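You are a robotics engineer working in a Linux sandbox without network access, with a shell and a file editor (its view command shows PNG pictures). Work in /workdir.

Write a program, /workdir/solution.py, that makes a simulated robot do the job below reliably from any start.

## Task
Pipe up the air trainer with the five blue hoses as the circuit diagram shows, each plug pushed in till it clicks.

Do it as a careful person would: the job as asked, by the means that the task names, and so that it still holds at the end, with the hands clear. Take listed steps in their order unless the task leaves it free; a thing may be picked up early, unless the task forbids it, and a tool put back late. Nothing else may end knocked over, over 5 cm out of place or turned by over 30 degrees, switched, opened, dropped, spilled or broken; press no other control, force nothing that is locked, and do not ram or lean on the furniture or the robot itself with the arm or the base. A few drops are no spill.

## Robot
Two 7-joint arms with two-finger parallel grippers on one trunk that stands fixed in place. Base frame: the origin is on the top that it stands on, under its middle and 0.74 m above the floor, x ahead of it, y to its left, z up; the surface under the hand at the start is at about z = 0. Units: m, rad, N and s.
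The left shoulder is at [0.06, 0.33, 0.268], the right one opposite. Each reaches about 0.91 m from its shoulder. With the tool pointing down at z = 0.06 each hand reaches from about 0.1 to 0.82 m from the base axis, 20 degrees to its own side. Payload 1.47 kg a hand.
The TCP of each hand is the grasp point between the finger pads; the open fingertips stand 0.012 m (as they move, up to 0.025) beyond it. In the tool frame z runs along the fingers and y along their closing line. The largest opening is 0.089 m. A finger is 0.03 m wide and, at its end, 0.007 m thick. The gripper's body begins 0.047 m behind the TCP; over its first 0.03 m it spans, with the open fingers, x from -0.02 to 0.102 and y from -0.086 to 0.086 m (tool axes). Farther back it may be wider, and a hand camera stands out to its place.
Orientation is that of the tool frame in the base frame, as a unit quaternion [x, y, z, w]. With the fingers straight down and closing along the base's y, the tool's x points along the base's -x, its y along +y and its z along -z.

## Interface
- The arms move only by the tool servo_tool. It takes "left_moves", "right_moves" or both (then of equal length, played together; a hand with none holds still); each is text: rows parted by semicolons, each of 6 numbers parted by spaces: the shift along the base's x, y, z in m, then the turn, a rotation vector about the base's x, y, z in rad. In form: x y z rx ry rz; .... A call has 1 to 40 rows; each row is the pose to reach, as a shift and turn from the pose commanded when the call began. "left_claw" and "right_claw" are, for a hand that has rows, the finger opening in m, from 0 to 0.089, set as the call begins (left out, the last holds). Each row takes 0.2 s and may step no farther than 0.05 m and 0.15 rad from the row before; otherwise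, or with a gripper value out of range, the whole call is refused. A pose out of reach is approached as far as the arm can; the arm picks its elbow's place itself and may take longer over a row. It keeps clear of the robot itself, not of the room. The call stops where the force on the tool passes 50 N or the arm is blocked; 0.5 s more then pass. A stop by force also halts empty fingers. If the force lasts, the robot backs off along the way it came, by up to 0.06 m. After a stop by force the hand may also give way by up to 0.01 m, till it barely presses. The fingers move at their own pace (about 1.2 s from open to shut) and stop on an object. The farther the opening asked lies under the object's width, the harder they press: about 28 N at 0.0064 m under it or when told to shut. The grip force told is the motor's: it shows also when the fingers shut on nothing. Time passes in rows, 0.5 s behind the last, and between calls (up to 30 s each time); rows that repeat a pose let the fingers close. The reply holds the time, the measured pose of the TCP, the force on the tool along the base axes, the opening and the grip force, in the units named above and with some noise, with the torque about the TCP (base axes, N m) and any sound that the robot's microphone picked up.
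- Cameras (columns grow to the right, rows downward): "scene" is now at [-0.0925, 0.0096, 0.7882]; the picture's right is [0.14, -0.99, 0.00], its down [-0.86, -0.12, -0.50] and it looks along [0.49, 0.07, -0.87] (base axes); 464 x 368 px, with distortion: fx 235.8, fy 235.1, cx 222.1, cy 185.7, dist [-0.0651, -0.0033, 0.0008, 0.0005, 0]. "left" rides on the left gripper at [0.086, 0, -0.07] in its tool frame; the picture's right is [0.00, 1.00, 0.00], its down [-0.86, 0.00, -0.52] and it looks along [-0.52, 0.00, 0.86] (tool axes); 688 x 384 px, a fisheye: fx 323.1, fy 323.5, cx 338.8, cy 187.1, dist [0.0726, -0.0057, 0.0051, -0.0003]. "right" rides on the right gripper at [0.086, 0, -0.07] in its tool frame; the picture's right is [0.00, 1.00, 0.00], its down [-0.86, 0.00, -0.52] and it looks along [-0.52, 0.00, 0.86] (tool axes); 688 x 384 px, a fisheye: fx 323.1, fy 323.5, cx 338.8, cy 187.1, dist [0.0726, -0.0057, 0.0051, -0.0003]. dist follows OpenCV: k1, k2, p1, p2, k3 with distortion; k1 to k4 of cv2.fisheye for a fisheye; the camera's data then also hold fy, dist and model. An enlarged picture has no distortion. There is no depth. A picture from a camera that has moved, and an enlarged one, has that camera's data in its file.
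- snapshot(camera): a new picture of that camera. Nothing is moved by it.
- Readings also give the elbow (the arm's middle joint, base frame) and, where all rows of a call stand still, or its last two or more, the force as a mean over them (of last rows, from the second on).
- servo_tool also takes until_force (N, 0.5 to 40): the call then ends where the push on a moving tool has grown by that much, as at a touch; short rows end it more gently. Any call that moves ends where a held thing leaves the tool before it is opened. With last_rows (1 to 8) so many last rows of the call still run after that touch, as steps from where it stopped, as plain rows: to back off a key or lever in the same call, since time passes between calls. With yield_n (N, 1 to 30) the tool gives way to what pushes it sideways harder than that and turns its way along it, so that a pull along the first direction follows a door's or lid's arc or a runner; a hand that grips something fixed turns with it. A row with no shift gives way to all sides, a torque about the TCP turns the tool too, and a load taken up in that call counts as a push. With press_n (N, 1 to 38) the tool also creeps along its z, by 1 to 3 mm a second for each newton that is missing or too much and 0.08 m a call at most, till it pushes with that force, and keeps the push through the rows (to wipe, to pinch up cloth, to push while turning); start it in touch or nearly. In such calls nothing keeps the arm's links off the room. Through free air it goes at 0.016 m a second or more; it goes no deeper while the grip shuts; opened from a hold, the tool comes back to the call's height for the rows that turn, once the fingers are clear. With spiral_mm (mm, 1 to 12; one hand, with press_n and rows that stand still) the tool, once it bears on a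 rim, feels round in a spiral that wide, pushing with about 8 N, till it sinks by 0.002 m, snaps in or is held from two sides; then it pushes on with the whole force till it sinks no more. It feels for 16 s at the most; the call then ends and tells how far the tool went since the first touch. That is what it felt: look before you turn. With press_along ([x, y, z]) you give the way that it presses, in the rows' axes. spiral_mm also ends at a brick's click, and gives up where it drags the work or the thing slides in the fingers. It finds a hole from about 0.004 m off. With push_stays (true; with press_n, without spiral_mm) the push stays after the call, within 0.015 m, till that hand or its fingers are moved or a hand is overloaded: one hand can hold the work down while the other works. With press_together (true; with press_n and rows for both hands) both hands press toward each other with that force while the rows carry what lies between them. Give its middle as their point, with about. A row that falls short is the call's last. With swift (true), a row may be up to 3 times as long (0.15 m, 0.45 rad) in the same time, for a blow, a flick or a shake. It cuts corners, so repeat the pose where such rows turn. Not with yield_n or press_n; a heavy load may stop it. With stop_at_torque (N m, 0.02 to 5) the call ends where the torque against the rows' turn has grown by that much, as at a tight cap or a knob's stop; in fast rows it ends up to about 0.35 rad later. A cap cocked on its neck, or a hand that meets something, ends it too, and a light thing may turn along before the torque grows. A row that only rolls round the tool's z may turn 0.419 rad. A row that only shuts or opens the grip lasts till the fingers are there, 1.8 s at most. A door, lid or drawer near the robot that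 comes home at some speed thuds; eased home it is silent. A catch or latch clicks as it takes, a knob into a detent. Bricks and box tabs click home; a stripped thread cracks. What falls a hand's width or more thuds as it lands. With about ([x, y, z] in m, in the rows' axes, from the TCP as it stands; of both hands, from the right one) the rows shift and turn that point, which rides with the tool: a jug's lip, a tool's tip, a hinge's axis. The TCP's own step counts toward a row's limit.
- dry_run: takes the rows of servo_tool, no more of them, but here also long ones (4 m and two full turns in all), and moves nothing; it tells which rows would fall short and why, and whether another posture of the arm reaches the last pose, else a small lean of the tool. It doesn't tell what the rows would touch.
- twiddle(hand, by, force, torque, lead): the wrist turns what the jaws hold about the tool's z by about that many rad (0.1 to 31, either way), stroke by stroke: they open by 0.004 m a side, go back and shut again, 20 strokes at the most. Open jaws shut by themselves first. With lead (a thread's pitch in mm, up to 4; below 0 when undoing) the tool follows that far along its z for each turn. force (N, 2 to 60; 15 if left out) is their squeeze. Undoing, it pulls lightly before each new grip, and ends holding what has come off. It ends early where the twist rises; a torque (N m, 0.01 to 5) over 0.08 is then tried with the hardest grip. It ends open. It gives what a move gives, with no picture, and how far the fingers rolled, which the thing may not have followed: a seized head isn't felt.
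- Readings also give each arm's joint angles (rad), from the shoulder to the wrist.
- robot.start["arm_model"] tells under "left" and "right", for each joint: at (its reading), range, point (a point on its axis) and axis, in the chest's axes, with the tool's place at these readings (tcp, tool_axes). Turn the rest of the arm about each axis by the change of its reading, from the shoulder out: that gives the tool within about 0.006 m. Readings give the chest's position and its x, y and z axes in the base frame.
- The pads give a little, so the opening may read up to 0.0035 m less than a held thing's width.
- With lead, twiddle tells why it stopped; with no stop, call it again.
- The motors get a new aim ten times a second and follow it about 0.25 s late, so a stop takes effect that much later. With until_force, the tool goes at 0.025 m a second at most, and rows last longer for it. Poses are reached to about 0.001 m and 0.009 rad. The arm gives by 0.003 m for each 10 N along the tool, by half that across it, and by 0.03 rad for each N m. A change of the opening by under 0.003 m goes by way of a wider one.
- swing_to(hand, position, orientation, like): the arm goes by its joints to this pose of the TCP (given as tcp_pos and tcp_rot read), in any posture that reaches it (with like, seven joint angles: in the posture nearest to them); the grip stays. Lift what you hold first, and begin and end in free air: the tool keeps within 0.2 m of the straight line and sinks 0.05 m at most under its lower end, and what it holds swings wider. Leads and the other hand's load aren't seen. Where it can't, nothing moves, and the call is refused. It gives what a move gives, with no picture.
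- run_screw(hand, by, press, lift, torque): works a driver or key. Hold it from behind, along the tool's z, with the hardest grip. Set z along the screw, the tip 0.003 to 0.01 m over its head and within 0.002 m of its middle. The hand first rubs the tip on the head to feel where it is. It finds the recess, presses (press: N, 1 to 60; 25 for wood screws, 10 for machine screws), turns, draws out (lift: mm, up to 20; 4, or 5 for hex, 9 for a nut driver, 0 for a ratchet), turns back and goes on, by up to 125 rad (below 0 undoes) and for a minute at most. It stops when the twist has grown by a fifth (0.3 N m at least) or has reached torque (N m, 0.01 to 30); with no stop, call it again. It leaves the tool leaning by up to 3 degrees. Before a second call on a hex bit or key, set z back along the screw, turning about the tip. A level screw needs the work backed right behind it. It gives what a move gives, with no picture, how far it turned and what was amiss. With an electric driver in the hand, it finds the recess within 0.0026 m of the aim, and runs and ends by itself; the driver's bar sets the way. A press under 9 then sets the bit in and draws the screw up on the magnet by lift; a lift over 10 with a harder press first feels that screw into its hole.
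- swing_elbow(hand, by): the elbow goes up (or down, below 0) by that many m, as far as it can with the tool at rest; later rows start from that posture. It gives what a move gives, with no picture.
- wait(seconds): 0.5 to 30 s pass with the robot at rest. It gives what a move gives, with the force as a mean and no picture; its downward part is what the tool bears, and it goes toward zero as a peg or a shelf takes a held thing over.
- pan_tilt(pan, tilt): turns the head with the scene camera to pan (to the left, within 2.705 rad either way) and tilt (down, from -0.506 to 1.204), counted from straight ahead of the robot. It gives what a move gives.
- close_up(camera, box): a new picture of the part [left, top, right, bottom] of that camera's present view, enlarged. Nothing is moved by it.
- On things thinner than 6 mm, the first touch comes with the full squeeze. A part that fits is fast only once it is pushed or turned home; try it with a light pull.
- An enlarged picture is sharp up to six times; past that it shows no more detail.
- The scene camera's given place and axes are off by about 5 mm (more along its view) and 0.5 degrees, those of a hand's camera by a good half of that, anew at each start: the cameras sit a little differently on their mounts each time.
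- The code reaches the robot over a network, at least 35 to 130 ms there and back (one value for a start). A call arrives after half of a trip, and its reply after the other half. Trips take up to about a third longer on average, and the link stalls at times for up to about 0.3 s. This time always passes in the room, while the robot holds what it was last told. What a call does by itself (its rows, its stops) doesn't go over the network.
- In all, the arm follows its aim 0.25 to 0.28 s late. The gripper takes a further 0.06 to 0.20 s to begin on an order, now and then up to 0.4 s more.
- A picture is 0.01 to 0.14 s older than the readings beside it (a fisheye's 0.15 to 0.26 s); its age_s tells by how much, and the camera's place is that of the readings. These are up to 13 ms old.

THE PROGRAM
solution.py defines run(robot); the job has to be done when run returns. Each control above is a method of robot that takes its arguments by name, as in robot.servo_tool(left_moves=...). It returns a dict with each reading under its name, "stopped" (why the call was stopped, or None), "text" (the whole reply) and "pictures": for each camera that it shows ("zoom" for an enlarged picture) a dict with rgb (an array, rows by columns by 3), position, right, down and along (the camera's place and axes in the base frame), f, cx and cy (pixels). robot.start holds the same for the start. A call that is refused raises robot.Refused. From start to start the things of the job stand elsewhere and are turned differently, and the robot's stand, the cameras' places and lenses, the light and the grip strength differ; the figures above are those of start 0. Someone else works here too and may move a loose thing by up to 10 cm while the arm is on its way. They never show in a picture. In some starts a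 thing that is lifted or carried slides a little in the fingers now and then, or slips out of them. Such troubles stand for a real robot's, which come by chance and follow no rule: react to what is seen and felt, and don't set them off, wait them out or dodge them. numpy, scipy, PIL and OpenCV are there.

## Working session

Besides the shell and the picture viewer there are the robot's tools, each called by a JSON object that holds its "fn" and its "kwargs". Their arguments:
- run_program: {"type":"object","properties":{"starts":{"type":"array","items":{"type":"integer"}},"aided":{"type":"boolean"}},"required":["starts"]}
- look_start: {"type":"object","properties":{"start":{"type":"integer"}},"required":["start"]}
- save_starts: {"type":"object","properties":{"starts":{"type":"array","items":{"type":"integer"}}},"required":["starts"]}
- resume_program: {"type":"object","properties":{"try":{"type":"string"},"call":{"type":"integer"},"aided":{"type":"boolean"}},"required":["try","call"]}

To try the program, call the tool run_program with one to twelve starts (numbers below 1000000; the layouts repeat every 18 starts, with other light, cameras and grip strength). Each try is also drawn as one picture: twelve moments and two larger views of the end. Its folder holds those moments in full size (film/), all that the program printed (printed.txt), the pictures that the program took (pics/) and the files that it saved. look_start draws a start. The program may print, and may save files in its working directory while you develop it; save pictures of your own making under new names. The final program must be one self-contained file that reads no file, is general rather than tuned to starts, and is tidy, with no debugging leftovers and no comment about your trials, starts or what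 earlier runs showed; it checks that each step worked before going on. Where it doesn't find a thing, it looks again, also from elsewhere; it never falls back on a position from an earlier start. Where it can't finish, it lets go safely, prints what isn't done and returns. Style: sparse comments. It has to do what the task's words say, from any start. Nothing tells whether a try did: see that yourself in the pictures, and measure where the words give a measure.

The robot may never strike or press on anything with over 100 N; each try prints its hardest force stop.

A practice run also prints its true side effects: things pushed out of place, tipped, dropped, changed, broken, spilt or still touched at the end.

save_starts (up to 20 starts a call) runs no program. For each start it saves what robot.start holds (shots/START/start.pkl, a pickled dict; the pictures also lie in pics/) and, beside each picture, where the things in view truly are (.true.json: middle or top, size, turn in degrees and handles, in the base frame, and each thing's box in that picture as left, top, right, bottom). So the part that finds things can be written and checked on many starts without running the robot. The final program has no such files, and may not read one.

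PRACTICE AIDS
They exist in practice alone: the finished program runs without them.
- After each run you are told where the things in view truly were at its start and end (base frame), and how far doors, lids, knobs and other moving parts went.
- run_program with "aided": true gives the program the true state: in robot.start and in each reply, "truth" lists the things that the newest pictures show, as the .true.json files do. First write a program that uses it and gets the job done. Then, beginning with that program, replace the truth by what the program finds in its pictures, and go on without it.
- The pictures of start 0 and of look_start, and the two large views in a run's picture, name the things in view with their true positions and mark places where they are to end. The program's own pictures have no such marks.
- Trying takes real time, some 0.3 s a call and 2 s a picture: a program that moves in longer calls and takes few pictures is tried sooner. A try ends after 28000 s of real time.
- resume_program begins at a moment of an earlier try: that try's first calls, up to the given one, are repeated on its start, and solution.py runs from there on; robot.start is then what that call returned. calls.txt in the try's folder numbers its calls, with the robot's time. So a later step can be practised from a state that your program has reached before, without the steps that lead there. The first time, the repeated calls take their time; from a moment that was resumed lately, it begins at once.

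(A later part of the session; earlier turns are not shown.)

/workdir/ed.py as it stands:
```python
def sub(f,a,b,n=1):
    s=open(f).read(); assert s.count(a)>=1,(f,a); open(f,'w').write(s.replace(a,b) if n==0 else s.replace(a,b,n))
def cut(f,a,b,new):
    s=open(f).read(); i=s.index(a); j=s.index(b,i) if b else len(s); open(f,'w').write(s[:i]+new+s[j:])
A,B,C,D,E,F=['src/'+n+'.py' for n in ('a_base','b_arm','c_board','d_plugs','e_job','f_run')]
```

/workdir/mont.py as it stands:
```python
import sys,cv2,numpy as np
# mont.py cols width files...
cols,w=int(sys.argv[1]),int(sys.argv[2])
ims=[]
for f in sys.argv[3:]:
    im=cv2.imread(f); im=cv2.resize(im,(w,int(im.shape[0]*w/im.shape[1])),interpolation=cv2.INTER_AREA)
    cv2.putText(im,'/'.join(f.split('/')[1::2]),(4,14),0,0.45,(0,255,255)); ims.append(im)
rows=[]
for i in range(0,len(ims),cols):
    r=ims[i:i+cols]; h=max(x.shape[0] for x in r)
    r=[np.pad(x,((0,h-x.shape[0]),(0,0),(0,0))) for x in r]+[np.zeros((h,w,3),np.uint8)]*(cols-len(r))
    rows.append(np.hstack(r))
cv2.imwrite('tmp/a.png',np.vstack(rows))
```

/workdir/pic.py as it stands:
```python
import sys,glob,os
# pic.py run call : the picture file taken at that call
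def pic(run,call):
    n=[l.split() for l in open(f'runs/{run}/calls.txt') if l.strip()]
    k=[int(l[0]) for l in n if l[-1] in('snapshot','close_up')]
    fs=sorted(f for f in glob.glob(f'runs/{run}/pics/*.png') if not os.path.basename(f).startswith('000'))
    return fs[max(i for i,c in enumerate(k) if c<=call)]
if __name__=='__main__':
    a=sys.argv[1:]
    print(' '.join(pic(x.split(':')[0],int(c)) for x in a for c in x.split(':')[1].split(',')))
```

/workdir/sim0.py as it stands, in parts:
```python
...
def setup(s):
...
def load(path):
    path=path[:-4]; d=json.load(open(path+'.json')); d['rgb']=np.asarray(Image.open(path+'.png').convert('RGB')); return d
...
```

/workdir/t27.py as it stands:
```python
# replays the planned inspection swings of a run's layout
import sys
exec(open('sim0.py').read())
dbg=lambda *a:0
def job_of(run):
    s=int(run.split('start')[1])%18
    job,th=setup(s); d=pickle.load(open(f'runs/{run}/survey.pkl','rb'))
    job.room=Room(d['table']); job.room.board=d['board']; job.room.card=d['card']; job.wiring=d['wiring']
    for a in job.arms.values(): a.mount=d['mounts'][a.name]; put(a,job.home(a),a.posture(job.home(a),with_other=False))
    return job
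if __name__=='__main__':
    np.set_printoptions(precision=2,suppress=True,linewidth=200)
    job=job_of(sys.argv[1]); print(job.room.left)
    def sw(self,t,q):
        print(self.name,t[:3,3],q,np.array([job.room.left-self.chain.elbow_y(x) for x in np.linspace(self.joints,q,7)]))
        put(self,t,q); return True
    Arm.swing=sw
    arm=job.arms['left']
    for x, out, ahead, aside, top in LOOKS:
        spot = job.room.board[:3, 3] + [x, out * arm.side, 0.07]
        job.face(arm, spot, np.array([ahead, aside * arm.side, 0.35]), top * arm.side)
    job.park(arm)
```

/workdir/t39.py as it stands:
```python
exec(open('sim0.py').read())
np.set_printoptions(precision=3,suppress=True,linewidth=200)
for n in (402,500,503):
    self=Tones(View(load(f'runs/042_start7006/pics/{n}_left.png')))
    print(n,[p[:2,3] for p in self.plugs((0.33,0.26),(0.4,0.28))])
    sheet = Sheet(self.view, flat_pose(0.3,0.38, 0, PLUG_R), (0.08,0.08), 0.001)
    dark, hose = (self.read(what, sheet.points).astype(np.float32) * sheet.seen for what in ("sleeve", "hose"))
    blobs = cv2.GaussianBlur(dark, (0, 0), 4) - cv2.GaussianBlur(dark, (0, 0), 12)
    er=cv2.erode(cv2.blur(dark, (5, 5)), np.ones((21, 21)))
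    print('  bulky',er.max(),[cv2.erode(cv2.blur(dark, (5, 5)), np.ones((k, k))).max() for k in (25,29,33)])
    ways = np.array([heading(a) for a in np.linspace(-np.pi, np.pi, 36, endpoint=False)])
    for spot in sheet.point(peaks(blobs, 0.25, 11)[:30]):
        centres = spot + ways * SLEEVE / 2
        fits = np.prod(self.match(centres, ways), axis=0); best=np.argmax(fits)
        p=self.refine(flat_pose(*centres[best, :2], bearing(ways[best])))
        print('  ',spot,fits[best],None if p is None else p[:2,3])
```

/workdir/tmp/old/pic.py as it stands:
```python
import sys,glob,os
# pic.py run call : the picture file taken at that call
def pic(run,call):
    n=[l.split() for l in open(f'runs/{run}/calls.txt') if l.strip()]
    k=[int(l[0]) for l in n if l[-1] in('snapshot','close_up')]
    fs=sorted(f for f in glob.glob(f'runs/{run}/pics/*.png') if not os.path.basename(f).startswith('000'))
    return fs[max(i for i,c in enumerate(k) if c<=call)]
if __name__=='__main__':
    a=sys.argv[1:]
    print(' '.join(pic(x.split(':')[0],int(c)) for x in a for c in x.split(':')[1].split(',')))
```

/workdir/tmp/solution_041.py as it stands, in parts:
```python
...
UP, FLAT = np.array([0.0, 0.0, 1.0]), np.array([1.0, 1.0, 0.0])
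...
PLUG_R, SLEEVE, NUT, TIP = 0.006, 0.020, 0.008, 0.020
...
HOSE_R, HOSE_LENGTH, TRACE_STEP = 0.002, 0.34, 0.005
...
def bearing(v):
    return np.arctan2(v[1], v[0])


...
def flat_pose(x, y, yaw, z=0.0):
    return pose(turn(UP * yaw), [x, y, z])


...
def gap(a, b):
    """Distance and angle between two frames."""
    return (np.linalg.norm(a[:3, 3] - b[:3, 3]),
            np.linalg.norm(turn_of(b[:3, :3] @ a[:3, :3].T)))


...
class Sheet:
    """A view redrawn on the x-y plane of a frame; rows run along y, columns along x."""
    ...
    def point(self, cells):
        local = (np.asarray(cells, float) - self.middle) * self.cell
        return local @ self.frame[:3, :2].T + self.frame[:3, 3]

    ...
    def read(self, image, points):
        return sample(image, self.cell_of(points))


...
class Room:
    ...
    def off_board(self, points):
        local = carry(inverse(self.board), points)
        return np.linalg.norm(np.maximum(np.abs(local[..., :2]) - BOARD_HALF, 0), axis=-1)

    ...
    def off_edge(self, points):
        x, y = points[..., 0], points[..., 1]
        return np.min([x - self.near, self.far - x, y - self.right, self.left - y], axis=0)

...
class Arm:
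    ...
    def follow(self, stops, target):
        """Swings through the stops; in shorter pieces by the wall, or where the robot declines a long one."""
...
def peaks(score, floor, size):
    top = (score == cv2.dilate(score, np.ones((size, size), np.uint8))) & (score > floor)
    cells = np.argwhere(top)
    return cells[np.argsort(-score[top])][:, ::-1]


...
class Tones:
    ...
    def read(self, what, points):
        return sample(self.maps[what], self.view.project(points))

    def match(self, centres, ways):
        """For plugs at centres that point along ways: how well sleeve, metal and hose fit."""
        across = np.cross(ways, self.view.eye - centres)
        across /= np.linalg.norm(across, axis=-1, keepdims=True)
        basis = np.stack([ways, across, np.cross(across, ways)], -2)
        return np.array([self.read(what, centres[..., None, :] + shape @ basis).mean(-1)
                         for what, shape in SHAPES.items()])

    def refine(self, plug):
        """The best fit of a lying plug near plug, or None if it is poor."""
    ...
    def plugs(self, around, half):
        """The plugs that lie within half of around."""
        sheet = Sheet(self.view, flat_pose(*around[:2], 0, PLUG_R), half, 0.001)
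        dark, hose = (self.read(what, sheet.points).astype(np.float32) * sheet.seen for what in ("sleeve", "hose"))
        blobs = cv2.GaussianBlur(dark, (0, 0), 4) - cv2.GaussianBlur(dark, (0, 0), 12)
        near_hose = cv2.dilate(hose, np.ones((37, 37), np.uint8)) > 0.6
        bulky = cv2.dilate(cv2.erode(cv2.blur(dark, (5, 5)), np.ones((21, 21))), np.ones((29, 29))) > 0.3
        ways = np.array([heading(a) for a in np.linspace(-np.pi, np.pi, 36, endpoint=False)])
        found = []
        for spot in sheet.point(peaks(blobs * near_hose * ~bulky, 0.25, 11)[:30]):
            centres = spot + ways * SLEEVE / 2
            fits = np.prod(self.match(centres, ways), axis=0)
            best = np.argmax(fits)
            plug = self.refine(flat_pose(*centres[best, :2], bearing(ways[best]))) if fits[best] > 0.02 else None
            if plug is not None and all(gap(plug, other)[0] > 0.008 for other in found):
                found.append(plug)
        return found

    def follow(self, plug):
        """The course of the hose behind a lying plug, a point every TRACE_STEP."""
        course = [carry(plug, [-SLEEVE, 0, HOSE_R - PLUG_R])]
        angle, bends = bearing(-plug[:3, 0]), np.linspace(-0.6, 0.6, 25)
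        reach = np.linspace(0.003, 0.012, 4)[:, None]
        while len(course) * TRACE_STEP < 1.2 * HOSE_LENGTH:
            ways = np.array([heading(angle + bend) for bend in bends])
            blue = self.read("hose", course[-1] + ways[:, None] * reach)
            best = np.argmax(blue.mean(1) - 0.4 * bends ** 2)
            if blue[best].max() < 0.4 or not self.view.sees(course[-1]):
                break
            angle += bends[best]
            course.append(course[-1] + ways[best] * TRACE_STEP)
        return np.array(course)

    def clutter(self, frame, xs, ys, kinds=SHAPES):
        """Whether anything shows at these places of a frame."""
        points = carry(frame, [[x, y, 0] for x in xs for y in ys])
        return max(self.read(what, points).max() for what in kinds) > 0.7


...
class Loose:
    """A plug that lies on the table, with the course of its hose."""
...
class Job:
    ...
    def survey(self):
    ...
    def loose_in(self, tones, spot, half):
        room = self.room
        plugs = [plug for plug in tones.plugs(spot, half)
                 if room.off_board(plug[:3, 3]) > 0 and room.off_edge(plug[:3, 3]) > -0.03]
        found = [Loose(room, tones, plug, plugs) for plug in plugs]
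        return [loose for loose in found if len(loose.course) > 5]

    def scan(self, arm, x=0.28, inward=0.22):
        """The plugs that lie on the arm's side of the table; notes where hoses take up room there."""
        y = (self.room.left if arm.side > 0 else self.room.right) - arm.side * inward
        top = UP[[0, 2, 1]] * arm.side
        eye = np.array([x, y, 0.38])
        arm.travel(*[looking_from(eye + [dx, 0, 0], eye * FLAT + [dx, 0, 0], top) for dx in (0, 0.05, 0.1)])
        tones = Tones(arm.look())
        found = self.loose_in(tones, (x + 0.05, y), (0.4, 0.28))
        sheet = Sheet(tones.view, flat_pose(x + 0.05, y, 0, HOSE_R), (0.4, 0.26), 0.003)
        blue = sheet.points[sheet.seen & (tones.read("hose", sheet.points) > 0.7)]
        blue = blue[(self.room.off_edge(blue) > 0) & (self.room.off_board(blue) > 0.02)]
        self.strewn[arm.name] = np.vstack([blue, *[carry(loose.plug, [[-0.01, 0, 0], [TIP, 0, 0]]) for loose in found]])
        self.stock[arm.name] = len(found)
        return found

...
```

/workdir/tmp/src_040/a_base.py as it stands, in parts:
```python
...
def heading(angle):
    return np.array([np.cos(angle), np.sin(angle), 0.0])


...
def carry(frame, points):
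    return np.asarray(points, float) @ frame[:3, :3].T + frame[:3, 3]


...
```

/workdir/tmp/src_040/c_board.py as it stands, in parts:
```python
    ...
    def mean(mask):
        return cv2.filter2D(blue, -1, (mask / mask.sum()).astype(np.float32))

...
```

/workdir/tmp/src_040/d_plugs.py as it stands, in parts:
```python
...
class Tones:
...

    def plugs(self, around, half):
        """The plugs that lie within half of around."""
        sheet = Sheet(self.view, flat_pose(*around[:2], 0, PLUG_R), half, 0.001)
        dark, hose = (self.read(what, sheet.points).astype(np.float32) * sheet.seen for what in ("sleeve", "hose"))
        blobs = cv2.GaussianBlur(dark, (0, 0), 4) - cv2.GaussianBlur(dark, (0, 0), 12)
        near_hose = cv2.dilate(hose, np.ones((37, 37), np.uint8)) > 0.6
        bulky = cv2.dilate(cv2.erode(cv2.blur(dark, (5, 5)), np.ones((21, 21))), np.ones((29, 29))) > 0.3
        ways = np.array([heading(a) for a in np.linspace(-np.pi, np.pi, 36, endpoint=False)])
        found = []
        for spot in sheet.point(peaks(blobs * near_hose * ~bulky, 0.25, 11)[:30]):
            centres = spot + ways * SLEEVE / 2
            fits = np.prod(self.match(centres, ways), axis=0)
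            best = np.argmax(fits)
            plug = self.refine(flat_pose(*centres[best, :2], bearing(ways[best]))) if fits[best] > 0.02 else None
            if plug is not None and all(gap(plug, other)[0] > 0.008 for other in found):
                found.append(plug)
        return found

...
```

```bash
cd /workdir; python3 - <<'E'
from ed import *
sub(D,'''np.ones((21, 21))), np.ones((29, 29))) > 0.3''','''np.ones((27, 27))), np.ones((35, 35))) > 0.3''')
cut(D,'''        for spot in sheet.point(peaks(blobs''','''    def follow(self, plug)''','''        spots = sheet.point(peaks(blobs * near_hose * ~bulky, 0.25, 11)[:30])
        # Two sleeves side by side make one blob.
        for spot, aside in itertools.product(spots, (0, PLUG_R, -PLUG_R)):
            centres = spot + ways * SLEEVE / 2 + np.cross(UP, ways) * aside
            fits = np.prod(self.match(centres, ways), axis=0)
            best = np.argmax(fits)
            plug = self.refine(flat_pose(*centres[best, :2], bearing(ways[best]))) if fits[best] > 0.02 else None
            if plug is not None and all(gap(plug, other)[0] > 0.008 for other in found):
                found.append(plug)
        return found

''')
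E
cat > t40.py <<'E'
import sys
exec(open('sim0.py').read())
np.set_printoptions(precision=3,suppress=True,linewidth=200)
old={}
exec(open('tmp/solution_041.py').read(),old)
part=int(sys.argv[1]); n=0; tt=[0,0]
for i,f in enumerate(sorted(glob.glob('runs/04[0-2]_*/pics/*_[lr]*.json'))):
    d=json.load(open(f))
    if i%2!=part or d['along'][2]>-0.9 or not 0.28<d['position'][2]<0.39 or int(f.split('/')[-1][:3])<30: continue
    run=f.split('/')[1]; s=int(run.split('start')[1])%18
    if globals().get('last')!=run: job,th=setup(s); last=run
    if job.room.board is None: continue
    p=load(f[:-5]+'.png'); c=d['position']; res=[]
    for k,(T,V) in enumerate(((old['Tones'],old['View']),(Tones,View))):
        t=time.time(); tones=T(V(p))
        res.append(job.loose_in(tones,(c[0]+0.05,c[1]),(0.4,0.28))); tt[k]+=time.time()-t
    n+=1
    diff=lambda a,b:[(x.plug[:2,3],round(np.degrees(bearing(x.plug[:3,0]))),len(x.course),bool(x.hemmed),round(float(job.room.off_board(x.plug[:3,3])),3)) for x in a if all(gap(x.plug,y.plug)[0]>0.001 for y in b)]
    lost,new=diff(*res),diff(*res[::-1])
    if lost or new: print(f[5:-5],len(res[0]),'lost',lost,'new',new,flush=True)
print(n,tt)
E
nproc; (timeout 500 python3 t40.py 0 > tmp/b0.txt 2>&1 & timeout 500 python3 t40.py 1 > tmp/b1.txt 2>&1; wait); cat tmp/b0.txt tmp/b1.txt | cut -c1-220
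```

```text
2
041_start514/pics/043_left 4 lost [] new [(array([0.391, 0.565]), -14, 19, True, 0.32)]
041_start514/pics/293_left 1 lost [] new [(array([0.187, 0.05 ]), -153, 59, True, 0.002)]
042_start516/pics/522_right 1 lost [] new [(array([ 0.195, -0.021]), -170, 64, True, 0.015)]
55 [15.661422729492188, 22.009896993637085]
041_start504/pics/338_left 2 lost [] new [(array([0.196, 0.091]), -98, 45, True, 0.024)]
041_start510/pics/222_left 5 lost [] new [(array([ 0.157, -0.045]), 95, 64, True, 0.012), (array([ 0.166, -0.021]), -122, 12, True, 0.002)]
041_start514/pics/148_left 4 lost [] new [(array([0.39 , 0.565]), -14, 19, True, 0.319)]
041_start514/pics/196_left 2 lost [] new [(array([0.269, 0.533]), -167, 82, False, 0.304)]
55 [19.069138765335083, 34.49105715751648]
```

```bash
cd /workdir; for d in runs/04[0-2]_*; do echo -n "$(basename $d):$(ls $d/pics 2>/dev/null | wc -l) "; done; echo; cat >> t39.py <<'E'
    for aside in (0.006,-0.006):
        centres = spot + ways * SLEEVE / 2 + np.cross(UP, ways) * aside
        m=self.match(centres, ways); fits = np.prod(m, axis=0); best=np.argmax(fits)
        plug=flat_pose(*centres[best, :2], bearing(ways[best]))
        def parts(x): return self.match(np.array([x[0], x[1], PLUG_R]), heading(x[2]))
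        start = np.array([*plug[:2, 3], bearing(plug[:3, 0])])
        simplex = start + np.vstack([np.zeros(3), np.diag([0.002, 0.002, 0.15])])
        b = minimize(lambda x: -parts(x) @ [2, 1, 0.4], start, method="Nelder-Mead",options={"initial_simplex": simplex, "xatol": 1e-4, "fatol": 1e-4}).x
        plug = flat_pose(*b, PLUG_R)
        print('     ',start,m[:,best],b,parts(b),[self.read("sleeve", carry(plug, [[x, y, 0] for x in (-0.015, -0.01, -0.005)])).mean() for y in (-0.011, 0.011)])
E
python3 t39.py
```

```text
040_start230:176 040_start248:174 040_start292:180 040_start310:170 040_start328:170 040_start346:192 040_start364:190 040_start382:178 040_start400:170 040_start418:170 041_start504:172 041_start505:180 041_start506:170 041_start507:180 041_start508:178 041_start509:188 041_start510:172 041_start511:172 041_start512:172 041_start513:176 041_start514:166 041_start515:174 042_start123457:180 042_start31415:180 042_start500002:252 042_start516:168 042_start517:220 042_start518:192 042_start519:180 042_start520:204 042_start521:176 042_start7006:246 042_start88888:172 042_start999997:182 
402 [array([0.565, 0.307]), array([0.585, 0.283]), array([0.27 , 0.376]), array([0.27 , 0.387]), array([ 0.273, -0.004]), array([ 0.264, -0.004])]
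  bulky 0.35390863 [np.float32(0.03183475), np.float32(0.0), np.float32(0.0)]
   [0.279 0.381 0.006] 0.4747563 None
      [ 0.27   0.373 -2.967] [0.837 0.645 0.78 ] [ 0.27   0.376 -2.974] [0.962 0.721 0.823] [np.float32(1.0), np.float32(0.0)]
      [ 0.269  0.387 -3.142] [0.927 0.774 0.735] [ 0.27   0.387 -3.153] [0.957 0.79  0.799] [np.float32(0.0), np.float32(1.0)]
500 [array([0.271, 0.375]), array([0.27 , 0.386]), array([ 0.263, -0.004])]
  bulky 0.44854146 [np.float32(0.03393866), np.float32(0.0), np.float32(0.0)]
   [0.279 0.381 0.006] 0.48290476 None
      [ 0.27   0.373 -2.967] [0.87  0.675 0.758] [ 0.271  0.375 -2.985] [0.962 0.74  0.766] [np.float32(1.0), np.float32(0.0)]
      [ 0.269  0.387 -3.142] [0.901 0.806 0.772] [ 0.27   0.386 -3.129] [0.965 0.818 0.791] [np.float32(0.0), np.float32(1.0)]
503 [array([0.215, 0.022]), array([0.273, 0.384]), array([0.273, 0.376]), array([0.176, 0.029]), array([0.27, 0.06]), array([0.266, 0.051]), array([0.269, 0.023]), array([ 0.329, -0.036])]
  bulky 0.5033063 [np.float32(0.1179219), np.float32(0.0027561598), np.float32(0.0)]
   [0.278 0.379 0.006] 0.2111627 [0.273 0.384]
      [ 0.269  0.371 -2.967] [0.68  0.412 0.607] [ 0.273  0.376 -2.903] [0.95  0.647 0.962] [np.float32(1.0), np.float32(0.076139815)]
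      [0.269 0.387 2.967] [0.806 0.457 0.614] [0.273 0.384 2.994] [0.965 0.749 0.98 ] [np.float32(0.09637878), np.float32(0.9493196)]
```

```bash
cd /workdir; python3 - <<'E'
from ed import *
cut(D,'''        ways = np.array([heading(a) for a in np.linspace(-np.pi, np.pi, 36''','''    def follow(self, plug)''','''        found = []
        for spot in sheet.point(peaks(blobs * near_hose * ~bulky, 0.25, 11)[:30]):
            # Two sleeves side by side make one blob.
            for plug in self.plugs_at(spot, [0]) or self.plugs_at(spot, [PLUG_R, -PLUG_R]):
                if all(gap(plug, other)[0] > 0.008 for other in found):
                    found.append(plug)
        return found

''')
sub(D,'''    def plugs(self, around, half):''','''    def plugs_at(self, spot, offsets):
        """The lying plugs whose sleeves are about so far to the side of spot."""
        ways = np.array([heading(a) for a in np.linspace(-np.pi, np.pi, 36, endpoint=False)])
        found = []
        for offset in offsets:
            centres = spot + ways * SLEEVE / 2 + np.cross(UP, ways) * offset
            fits = np.prod(self.match(centres, ways), axis=0)
            best = np.argmax(fits)
            if fits[best] > 0.02:
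                found.append(self.refine(flat_pose(*centres[best, :2], bearing(ways[best]))))
        return [plug for plug in found if plug is not None]

    def plugs(self, around, half):''')
E
python3 - <<'E'
exec(open('/workdir/sim0.py').read())
print([ (s,setup(s)[0].room.board is not None) for s in range(18)])
E
sed -i "s/    if job.room.board is None: continue/    assert job.room.board is not None/; s/n+=1/count+=1/; s/n=0; tt/count=0; tt/; s/print(n,tt)/print(count,tt)/" t40.py; python3 - <<'E'
import glob,json,collections
c=collections.Counter()
for f in sorted(glob.glob('/workdir/runs/04[0-2]_*/pics/*_[lr]*.json')):
    d=json.load(open(f))
    if not(d['along'][2]>-0.9 or not 0.28<d['position'][2]<0.39): c[f.split('/')[3]]+=1
print(c)
E
```

```text
[(0, True), (1, False), (2, True), (3, True), (4, False), (5, False), (6, True), (7, False), (8, False), (9, False), (10, True), (11, False), (12, True), (13, False), (14, False), (15, False), (16, False), (17, False)]
Counter({'042_start7006': 38, '042_start500002': 27, '040_start346': 24, '040_start364': 24, '041_start509': 23, '042_start517': 22, '041_start507': 21, '042_start31415': 21, '042_start518': 21, '042_start999997': 21, '040_start292': 20, '041_start505': 20, '041_start508': 20, '041_start513': 20, '041_start515': 20, '042_start123457': 20, '042_start519': 20, '042_start520': 20, '042_start521': 20, '040_start230': 19, '040_start382': 19, '041_start504': 19, '041_start510': 19, '041_start511': 19, '041_start512': 19, '042_start88888': 19, '040_start248': 18, '040_start310': 18, '040_start328': 18, '040_start400': 18, '040_start418': 18, '041_start506': 18, '042_start516': 17, '041_start514': 16})
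```

```bash
cd /workdir; python3 - <<'E'
from ed import *
sub(D,'''    def clutter(self, frame''','''    def end_from(self, point):
        """Where a plug would lie at an end of the hose that runs through point."""
        def plug_beyond(end, angle):
            return flat_pose(*end[:2], angle, PLUG_R) @ flat_pose(SLEEVE, 0, 0)

        course = max((self.follow(plug_beyond(point, angle)) for angle in np.arange(8) * np.pi / 4), key=len)[-3:]
        return plug_beyond(course[-1], bearing(course[-1] - course[0]))

    def clutter(self, frame''')
sub(E,'''    def scan(self, arm, x=0.28''','''    def bare_in(self, tones, points):
        """Hoses through the points that lie clear of the trainer, for when no plug can be made out."""
        found = [Loose(self.room, tones, plug, [plug]) for plug in map(tones.end_from, points[::20])]
        found = [loose for loose in found if len(loose.course) * TRACE_STEP > 0.4 * HOSE_LENGTH
                 and self.room.off_board(loose.course).min() > 0.03]
        return sorted(found, key=lambda loose: not loose.whole)[:1]

    def scan(self, arm, x=0.28''')
sub(E,'''        found = self.loose_in(tones, (x + 0.05, y), (0.4, 0.28))
        sheet''','''        sheet''')
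sub(E,'''        self.strewn[arm.name] = np.vstack([blue''','''        found = self.loose_in(tones, (x + 0.05, y), (0.4, 0.28)) or self.bare_in(tones, blue)
        self.strewn[arm.name] = np.vstack([blue''')
E
cat > t40.py <<'E'
import sys
__name__='x'
exec(open('t27.py').read())
np.set_printoptions(precision=3,suppress=True,linewidth=200)
old={}
exec(open('tmp/solution_041.py').read(),old)
by={int(f.split('/')[1].split('start')[1])%18:f.split('/')[1] for f in sorted(glob.glob('runs/03[12]_*/survey.pkl'))}
part=int(sys.argv[1]); C=collections.Counter()
for i,f in enumerate(sorted(glob.glob('runs/04[0-2]_*/pics/*_[lr]*.json'))):
    d=json.load(open(f))
    if i%2!=part or d['along'][2]>-0.9 or not 0.28<d['position'][2]<0.39 or int(f.split('/')[-1][:3])<30: continue
    run=f.split('/')[1]; s=int(run.split('start')[1])%18
    if globals().get('last')!=run: job=job_of(by[s]); last=run
    p=load(f[:-5]+'.png'); c=d['position']; res=[]
    for T,V in ((old['Tones'],old['View']),(Tones,View)):
        tones=T(V(p)); res.append(job.loose_in(tones,(c[0]+0.05,c[1]),(0.4,0.28)))
    C['pics']+=1
    show=lambda x:(x.plug[:2,3],round(np.degrees(bearing(x.plug[:3,0]))),len(x.course),bool(x.hemmed),round(float(job.room.off_board(x.plug[:3,3])),3))
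    diff=lambda a,b:[show(x) for x in a if all(gap(x.plug,y.plug)[0]>0.001 for y in b)]
    lost,new=diff(*res),diff(*res[::-1])
    isscan=d['along'][2]<-0.995 and c[2]>0.37
    if lost or new: print(f[5:-5],'scan' if isscan else '',len(res[0]),'lost',lost,'new',new,flush=True)
    if isscan:
        sheet = Sheet(tones.view, flat_pose(c[0] + 0.05, c[1], 0, HOSE_R), (0.4, 0.26), 0.003)
        blue = sheet.points[sheet.seen & (tones.read("hose", sheet.points) > 0.7)]
        blue = blue[(job.room.off_edge(blue) > 0) & (job.room.off_board(blue) > 0.02)]
        bare=job.bare_in(tones,blue)
        C[('plugs' if res[1] else 'none','bare' if bare else 'nobare', bool(bare and bare[0].whole))]+=1
        if bare and not res[1]: print(f[5:-5],'FALSE BARE',show(bare[0]),flush=True)
        near=[show(x) for x in res[1] if job.room.off_board(x.course).min()==0]
        if near: print(f[5:-5],'ON BOARD',near)
print(C)
E
(timeout 560 python3 t40.py 0 > tmp/b0.txt 2>&1 & timeout 560 python3 t40.py 1 > tmp/b1.txt 2>&1; wait); cat tmp/b0.txt tmp/b1.txt | cut -c1-250
```

```text
040_start310/pics/342_left  1 lost [] new [(array([ 0.153, -0.07 ]), -123, 49, True, 0.014)]
041_start511/pics/116_left  1 lost [] new [(array([0.086, 0.012]), -104, 6, True, 0.005)]
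041_start511/pics/237_left  4 lost [] new [(array([0.019, 0.034]), -104, 26, True, 0.074)]
041_start511/pics/350_left  1 lost [] new [(array([0.075, 0.012]), 12, 12, True, 0.016)]
041_start511/pics/462_right  1 lost [] new [(array([0.1  , 0.105]), 132, 12, True, 0.007)]
041_start514/pics/293_left  1 lost [] new [(array([0.187, 0.05 ]), -153, 59, True, 0.002)]
042_start123457/pics/106_left  2 lost [] new [(array([0.205, 0.082]), -104, 6, True, 0.006)]
042_start123457/pics/367_left  3 lost [(array([0.211, 0.133]), -127, 45, True, 0.007)] new [(array([0.209, 0.133]), -122, 34, True, 0.009)]
042_start516/pics/522_right  1 lost [] new [(array([ 0.195, -0.021]), -170, 64, True, 0.014)]
042_start517/pics/456_left  3 lost [(array([0.209, 0.135]), 172, 21, True, 0.009)] new [(array([0.206, 0.093]), -159, 27, True, 0.006), (array([0.21 , 0.138]), 172, 24, True, 0.009)]
042_start521/pics/219_left  5 lost [(array([ 0.053, -0.006]), 145, 6, True, 0.023)] new [(array([ 0.054, -0.006]), 144, 6, True, 0.022)]
042_start521/pics/330_left  4 lost [] new [(array([0.068, 0.059]), 47, 62, True, 0.003)]
042_start7006/pics/402_left scan 2 lost [] new [(array([0.27 , 0.376]), -170, 36, True, 0.292), (array([0.27 , 0.387]), 179, 36, True, 0.303)]
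042_start7006/pics/503_left scan 0 lost [] new [(array([0.273, 0.384]), 172, 65, True, 0.3), (array([ 0.158, -0.108]), -104, 21, True, 0.013)]
042_start7006/pics/570_left scan 0 lost [] new [(array([0.272, 0.375]), -167, 65, True, 0.292), (array([ 0.159, -0.108]), -104, 21, True, 0.012)]
042_start7006/pics/635_left scan 0 lost [] new [(array([0.272, 0.375]), -170, 64, True, 0.291)]
042_start7006/pics/701_left scan 0 lost [] new [(array([0.272, 0.375]), -167, 65, True, 0.292)]
Counter({'pics': 348, ('plugs', 'bare', True): 217, ('none', 'nobare', False): 53, ('plugs', 'bare', False): 5})
040_start292/pics/112_left  4 lost [] new [(array([0.305, 0.453]), -177, 69, False, 0.366)]
040_start364/pics/109_left  4 lost [] new [(array([0.304, 0.453]), -178, 69, False, 0.366)]
040_start400/pics/325_left  1 lost [] new [(array([ 0.165, -0.092]), 153, 18, True, 0.004)]
040_start418/pics/321_left  2 lost [] new [(array([ 0.139, -0.111]), -90, 57, True, 0.032)]
041_start508/pics/326_left  1 lost [] new [(array([ 0.158, -0.095]), -108, 57, True, 0.012)]
041_start512/pics/221_left  2 lost [] new [(array([0.081, 0.039]), 33, 18, True, 0.021)]
041_start513/pics/245_left  2 lost [] new [(array([0.013, 0.026]), -141, 13, True, 0.102)]
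041_start514/pics/196_left  2 lost [] new [(array([0.269, 0.533]), -167, 82, False, 0.304)]
041_start515/pics/574_right  1 lost [] new [(array([0.086, 0.011]), -174, 82, True, 0.028)]
042_start500002/pics/477_left FALSE BARE (array([0.283, 0.364]), -131, 70, True, 0.154)
042_start500002/pics/527_left  1 lost [] new [(array([0.171, 0.077]), 87, 38, True, 0.001)]
042_start500002/pics/577_left FALSE BARE (array([0.285, 0.365]), -129, 69, True, 0.155)
042_start517/pics/438_left  2 lost [] new [(array([0.205, 0.093]), -161, 27, True, 0.007)]
042_start519/pics/356_left  6 lost [] new [(array([-0.028,  0.027]), 164, 39, True, 0.168)]
042_start7006/pics/328_left  2 lost [] new [(array([ 0.15 , -0.086]), 141, 23, True, 0.018)]
042_start7006/pics/500_left scan 0 lost [] new [(array([0.271, 0.375]), -171, 36, True, 0.292), (array([0.27 , 0.386]), -179, 37, True, 0.303)]
042_start7006/pics/506_left scan 0 lost [] new [(array([0.27 , 0.375]), -171, 36, True, 0.292), (array([0.27 , 0.386]), -180, 37, True, 0.303)]
042_start7006/pics/566_left scan 0 lost [] new [(array([0.27 , 0.375]), -170, 36, True, 0.292), (array([0.27 , 0.386]), 180, 36, True, 0.303)]
042_start7006/pics/573_left scan 0 lost [] new [(array([0.27 , 0.376]), -170, 36, True, 0.292), (array([0.27 , 0.387]), 178, 37, True, 0.303)]
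042_start7006/pics/632_left scan 0 lost [] new [(array([0.27 , 0.376]), -171, 36, True, 0.292), (array([0.27 , 0.386]), 180, 37, True, 0.303)]
042_start7006/pics/638_left scan 0 lost [] new [(array([0.27 , 0.375]), -171, 36, True, 0.292), (array([0.27 , 0.386]), -180, 36, True, 0.303)]
042_start7006/pics/698_left scan 0 lost [] new [(array([0.27 , 0.375]), -171, 36, True, 0.292), (array([0.27 , 0.386]), -178, 36, True, 0.302)]
042_start7006/pics/704_left scan 0 lost [] new [(array([0.27 , 0.375]), -171, 36, True, 0.292), (array([0.27 , 0.387]), 178, 37, True, 0.303)]
042_start88888/pics/332_left  1 lost [] new [(array([ 0.141, -0.093]), 65, 14, True, 0.028)]
042_start999997/pics/236_left  5 lost [] new [(array([0.091, 0.039]), 110, 40, True, 0.004), (array([0.083, 0.021]), -176, 24, True, 0.009), (array([ 0.014, -0.007]), 38, 16, True, 0.073)]
042_start999997/pics/351_left  2 lost [] new [(array([ 0.047, -0.01 ]), -138, 21, True, 0.04)]
Counter({'pics': 348, ('plugs', 'bare', True): 192, ('none', 'nobare', False): 35, ('plugs', 'bare', False): 14, ('none', 'bare', True): 2, ('plugs', 'nobare', False): 1})
```

```bash
cd /workdir; ls runs/042_start500002/pics/*left.png | sed 's/.*\///' | xargs; python3 mont.py 2 688 runs/042_start500002/pics/{477,577}_left.png
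```

```text
000_left.png 044_left.png 100_left.png 146_left.png 192_left.png 242_left.png 290_left.png 333_left.png 336_left.png 339_left.png 342_left.png 345_left.png 371_left.png 391_left.png 477_left.png 527_left.png 577_left.png 580_left.png 597_left.png 600_left.png 603_left.png 606_left.png 609_left.png 634_left.png 754_left.png 757_left.png 760_left.png 763_left.png 766_left.png
```

View /workdir/tmp/a.png

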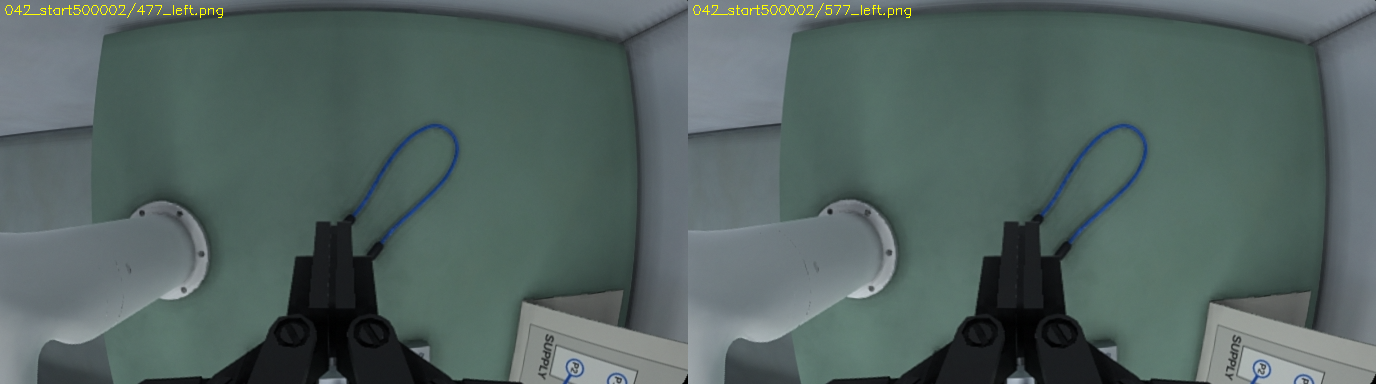

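```bash
cd /workdir && ls src tmp/src_040 && diff -r tmp/src_040 src; cat clean.sh; wc -l solution.py
```

```text
src:
a_base.py
b_arm.py
c_board.py
d_plugs.py
d_thicket.py
e_job.py
f_run.py

tmp/src_040:
a_base.py
b_arm.py
c_board.py
d_plugs.py
d_thicket.py
e_job.py
f_run.py
diff -r tmp/src_040/d_plugs.py src/d_plugs.py
60a61,72
>     def plugs_at(self, spot, offsets):
>         """The lying plugs whose sleeves are about so far to the side of spot."""
>         ways = np.array([heading(a) for a in np.linspace(-np.pi, np.pi, 36, endpoint=False)])
>         found = []
>         for offset in offsets:
>             centres = spot + ways * SLEEVE / 2 + np.cross(UP, ways) * offset
>             fits = np.prod(self.match(centres, ways), axis=0)
>             best = np.argmax(fits)
>             if fits[best] > 0.02:
>                 found.append(self.refine(flat_pose(*centres[best, :2], bearing(ways[best]))))
>         return [plug for plug in found if plug is not None]
> 
67,68c79
<         bulky = cv2.dilate(cv2.erode(cv2.blur(dark, (5, 5)), np.ones((21, 21))), np.ones((29, 29))) > 0.3
<         ways = np.array([heading(a) for a in np.linspace(-np.pi, np.pi, 36, endpoint=False)])
---
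>         bulky = cv2.dilate(cv2.erode(cv2.blur(dark, (5, 5)), np.ones((27, 27))), np.ones((35, 35))) > 0.3
71,76c82,85
<             centres = spot + ways * SLEEVE / 2
<             fits = np.prod(self.match(centres, ways), axis=0)
<             best = np.argmax(fits)
<             plug = self.refine(flat_pose(*centres[best, :2], bearing(ways[best]))) if fits[best] > 0.02 else None
<             if plug is not None and all(gap(plug, other)[0] > 0.008 for other in found):
<                 found.append(plug)
---
>             # Two sleeves side by side make one blob.
>             for plug in self.plugs_at(spot, [0]) or self.plugs_at(spot, [PLUG_R, -PLUG_R]):
>                 if all(gap(plug, other)[0] > 0.008 for other in found):
>                     found.append(plug)
92a102,109
> 
>     def end_from(self, point):
>         """Where a plug would lie at an end of the hose that runs through point."""
>         def plug_beyond(end, angle):
>             return flat_pose(*end[:2], angle, PLUG_R) @ flat_pose(SLEEVE, 0, 0)
> 
>         course = max((self.follow(plug_beyond(point, angle)) for angle in np.arange(8) * np.pi / 4), key=len)[-3:]
>         return plug_beyond(course[-1], bearing(course[-1] - course[0]))
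diff -r tmp/src_040/e_job.py src/e_job.py
272a273,279
>     def bare_in(self, tones, points):
>         """Hoses through the points that lie clear of the trainer, for when no plug can be made out."""
>         found = [Loose(self.room, tones, plug, [plug]) for plug in map(tones.end_from, points[::20])]
>         found = [loose for loose in found if len(loose.course) * TRACE_STEP > 0.4 * HOSE_LENGTH
>                  and self.room.off_board(loose.course).min() > 0.03]
>         return sorted(found, key=lambda loose: not loose.whole)[:1]
> 
280d286
<         found = self.loose_in(tones, (x + 0.05, y), (0.4, 0.28))
283a290
>         found = self.loose_in(tones, (x + 0.05, y), (0.4, 0.28)) or self.bare_in(tones, blue)
#!/bin/bash
cat src/[a-f]_*.py | grep -vE '^\s*dbg\w*\(' > solution.py && python3 -m py_compile solution.py
grep -n -E "dbg|STATE" solution.py
awk 'length > 120 {print FILENAME": "FNR": "length}' solution.py
python3 -m pyflakes solution.py 2>/dev/null
wc -l solution.py
1776 solution.py
```

```bash
cd /workdir && cat src/d_plugs.py
```

```text
# ---------------------------------------------------------------- plugs and hoses

def ramp(value, low, high):
    return np.clip((value - low) / (high - low), 0, 1)


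def surface(stations, radii, across=7):
    """Samples of a round part: place along the axis, across the line of sight and toward the eye."""
    side = np.linspace(-0.92, 0.92, across)
    return np.array([[x, r * s, r * np.sqrt(1 - s * s)] for x, r in zip(stations, radii) for s in side])


SHAPES = {
    "sleeve": surface(np.linspace(-0.0195, -0.0005, 11), [0.004, 0.0055] + [PLUG_R] * 9),
    "metal": surface(np.linspace(0.0005, 0.0195, 11), [0.0054] * 4 + [0.0028] * 7, 5),
    "hose": surface(np.linspace(-0.028, -0.021, 5), [0.0013] * 5, 3),
}


class Tones:
    """How much each pixel of a view looks like a plug's sleeve, its metal or a hose."""

    def __init__(self, view):
        self.view = view
        rgb = view.rgb.astype(np.float32)
        green, light = cv2.GaussianBlur(greenness(rgb), (0, 0), 0.8), rgb.mean(-1)
        table = green > 0.75 * np.percentile(green, 90)
        shade = (cv2.GaussianBlur(light * table, (0, 0), 30) + 0.01 * np.median(light[table])) / (
            cv2.GaussianBlur(table.astype(np.float32), (0, 0), 30) + 0.01)
        hose = ramp(blueness(rgb) - np.median(blueness(rgb[table])), 0.08, 0.36)
        green /= np.median(green[table])
        sleeve = ramp(green, 0.8, 0.3) * ramp(light / shade, 0.9, 0.55) * (1 - hose)
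        metal = ramp(green, 0.9, 0.35) * ramp(light / shade, 0.42, 0.68) * (1 - hose)
        self.maps = {"sleeve": sleeve, "metal": metal, "hose": hose}

    def read(self, what, points):
        return sample(self.maps[what], self.view.project(points))

    def match(self, centres, ways):
        """For plugs at centres that point along ways: how well sleeve, metal and hose fit."""
        across = np.cross(ways, self.view.eye - centres)
        across /= np.linalg.norm(across, axis=-1, keepdims=True)
        basis = np.stack([ways, across, np.cross(across, ways)], -2)
        return np.array([self.read(what, centres[..., None, :] + shape @ basis).mean(-1)
                         for what, shape in SHAPES.items()])

    def refine(self, plug):
        """The best fit of a lying plug near plug, or None if it is poor."""
        def parts(x):
            return self.match(np.array([x[0], x[1], PLUG_R]), heading(x[2]))

        start = np.array([*plug[:2, 3], bearing(plug[:3, 0])])
        simplex = start + np.vstack([np.zeros(3), np.diag([0.002, 0.002, 0.15])])
        best = minimize(lambda x: -parts(x) @ [2, 1, 0.4], start, method="Nelder-Mead",
                        options={"initial_simplex": simplex, "xatol": 1e-4, "fatol": 1e-4}).x
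        plug = flat_pose(*best, PLUG_R)
        beside = [self.read("sleeve", carry(plug, [[x, y, 0] for x in (-0.015, -0.01, -0.005)])).mean()
                  for y in (-0.011, 0.011)]
        return plug if np.all(parts(best) > [0.6, 0.2, 0.35]) and min(beside) < 0.5 else None

    def plugs_at(self, spot, offsets):
        """The lying plugs whose sleeves are about so far to the side of spot."""
        ways = np.array([heading(a) for a in np.linspace(-np.pi, np.pi, 36, endpoint=False)])
        found = []
        for offset in offsets:
            centres = spot + ways * SLEEVE / 2 + np.cross(UP, ways) * offset
            fits = np.prod(self.match(centres, ways), axis=0)
            best = np.argmax(fits)
            if fits[best] > 0.02:
                found.append(self.refine(flat_pose(*centres[best, :2], bearing(ways[best]))))
        return [plug for plug in found if plug is not None]

    def plugs(self, around, half):
        """The plugs that lie within half of around."""
        sheet = Sheet(self.view, flat_pose(*around[:2], 0, PLUG_R), half, 0.001)
        dark, hose = (self.read(what, sheet.points).astype(np.float32) * sheet.seen for what in ("sleeve", "hose"))
        blobs = cv2.GaussianBlur(dark, (0, 0), 4) - cv2.GaussianBlur(dark, (0, 0), 12)
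        near_hose = cv2.dilate(hose, np.ones((37, 37), np.uint8)) > 0.6
        bulky = cv2.dilate(cv2.erode(cv2.blur(dark, (5, 5)), np.ones((27, 27))), np.ones((35, 35))) > 0.3
        found = []
        for spot in sheet.point(peaks(blobs * near_hose * ~bulky, 0.25, 11)[:30]):
            # Two sleeves side by side make one blob.
            for plug in self.plugs_at(spot, [0]) or self.plugs_at(spot, [PLUG_R, -PLUG_R]):
                if all(gap(plug, other)[0] > 0.008 for other in found):
                    found.append(plug)
        return found

    def follow(self, plug):
        """The course of the hose behind a lying plug, a point every TRACE_STEP."""
        course = [carry(plug, [-SLEEVE, 0, HOSE_R - PLUG_R])]
        angle, bends = bearing(-plug[:3, 0]), np.linspace(-0.6, 0.6, 25)
        reach = np.linspace(0.003, 0.012, 4)[:, None]
        while len(course) * TRACE_STEP < 1.2 * HOSE_LENGTH:
            ways = np.array([heading(angle + bend) for bend in bends])
            blue = self.read("hose", course[-1] + ways[:, None] * reach)
            best = np.argmax(blue.mean(1) - 0.4 * bends ** 2)
            if blue[best].max() < 0.4 or not self.view.sees(course[-1]):
                break
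            angle += bends[best]
            course.append(course[-1] + ways[best] * TRACE_STEP)
        return np.array(course)

    def end_from(self, point):
        """Where a plug would lie at an end of the hose that runs through point."""
        def plug_beyond(end, angle):
            return flat_pose(*end[:2], angle, PLUG_R) @ flat_pose(SLEEVE, 0, 0)

        course = max((self.follow(plug_beyond(point, angle)) for angle in np.arange(8) * np.pi / 4), key=len)[-3:]
        return plug_beyond(course[-1], bearing(course[-1] - course[0]))

    def clutter(self, frame, xs, ys, kinds=SHAPES):
        """Whether anything shows at these places of a frame."""
        points = carry(frame, [[x, y, 0] for x in xs for y in ys])
        return max(self.read(what, points).max() for what in kinds) > 0.7


def rim(x, radius, side):
    """Points on the upper (side 1) or lower arc of a circle round the plug's axis."""
    return [[x, radius * np.sin(a), side * radius * np.cos(a)] for a in np.linspace(-0.8, 0.8, 7)]


def outline_score(view, plugs):
    """How well the ends of sleeve and tip fall on edges, for plug poses seen from above their axis."""
    facing = np.sign(carry(inverse(plugs[0]), view.eye)[0])
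    rims = [(1.0, rim(TIP, 0.002, -facing)), (1.0, rim(0, PLUG_R, 1)), (1.0, rim(-SLEEVE, 0.0043, facing)),
            (0.7 * (facing < 0), rim(-SLEEVE, HOSE_R, 1))]
    rims += [(-0.5, rim(x, PLUG_R, 1)) for x in (-0.002, -0.004, -0.007, -0.010)]
    weights, points = map(np.array, zip(*rims))
    points = np.einsum("nij,rpj->nrpi", plugs[:, :3, :3], points) + plugs[:, None, None, :3, 3]
    blur = 0.00015 * view.focal[0] / np.linalg.norm(plugs[0, :3, 3] - view.eye)
    tone = cv2.GaussianBlur(np.log(view.rgb.astype(np.float32) + 12), (0, 0), blur)
    edge = np.linalg.norm(np.gradient(tone, axis=0), axis=-1) * blur
    return sample(edge / (edge + 0.08), view.project(points)).mean(-1) @ weights


def pitched(plug, moves):
    """The plug moved within its x-z plane by rows of (x, z, pitch)."""
    frames = np.tile(np.eye(4), (len(moves), 1, 1))
    frames[:, :3, :3] = Rotation.from_rotvec(moves[:, 2:] * [0, 1, 0]).as_matrix()
    frames[:, [0, 2], 3] = moves[:, :2]
    return plug @ frames


def fit_held(views, plug):
    """Where a plug really sits between flat fingers that should hold it at plug, and the fit's score."""
    best, reach = np.zeros(3), np.array([0.006, 0.005, 0.25])
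    for count in (27, 11, 9):
        steps = np.linspace(-1, 1, count)
        moves = best + np.array(list(itertools.product(steps, repeat=3))) * reach
        score = sum(outline_score(view, pitched(plug, moves)) for view in views)
        score -= ((moves / [0.012, 0.012, 0.6]) ** 2).sum(1)
        best, reach = moves[np.argmax(score)], reach * 3 / count
    return pitched(plug, best[None])[0], score.max() / len(views)
```

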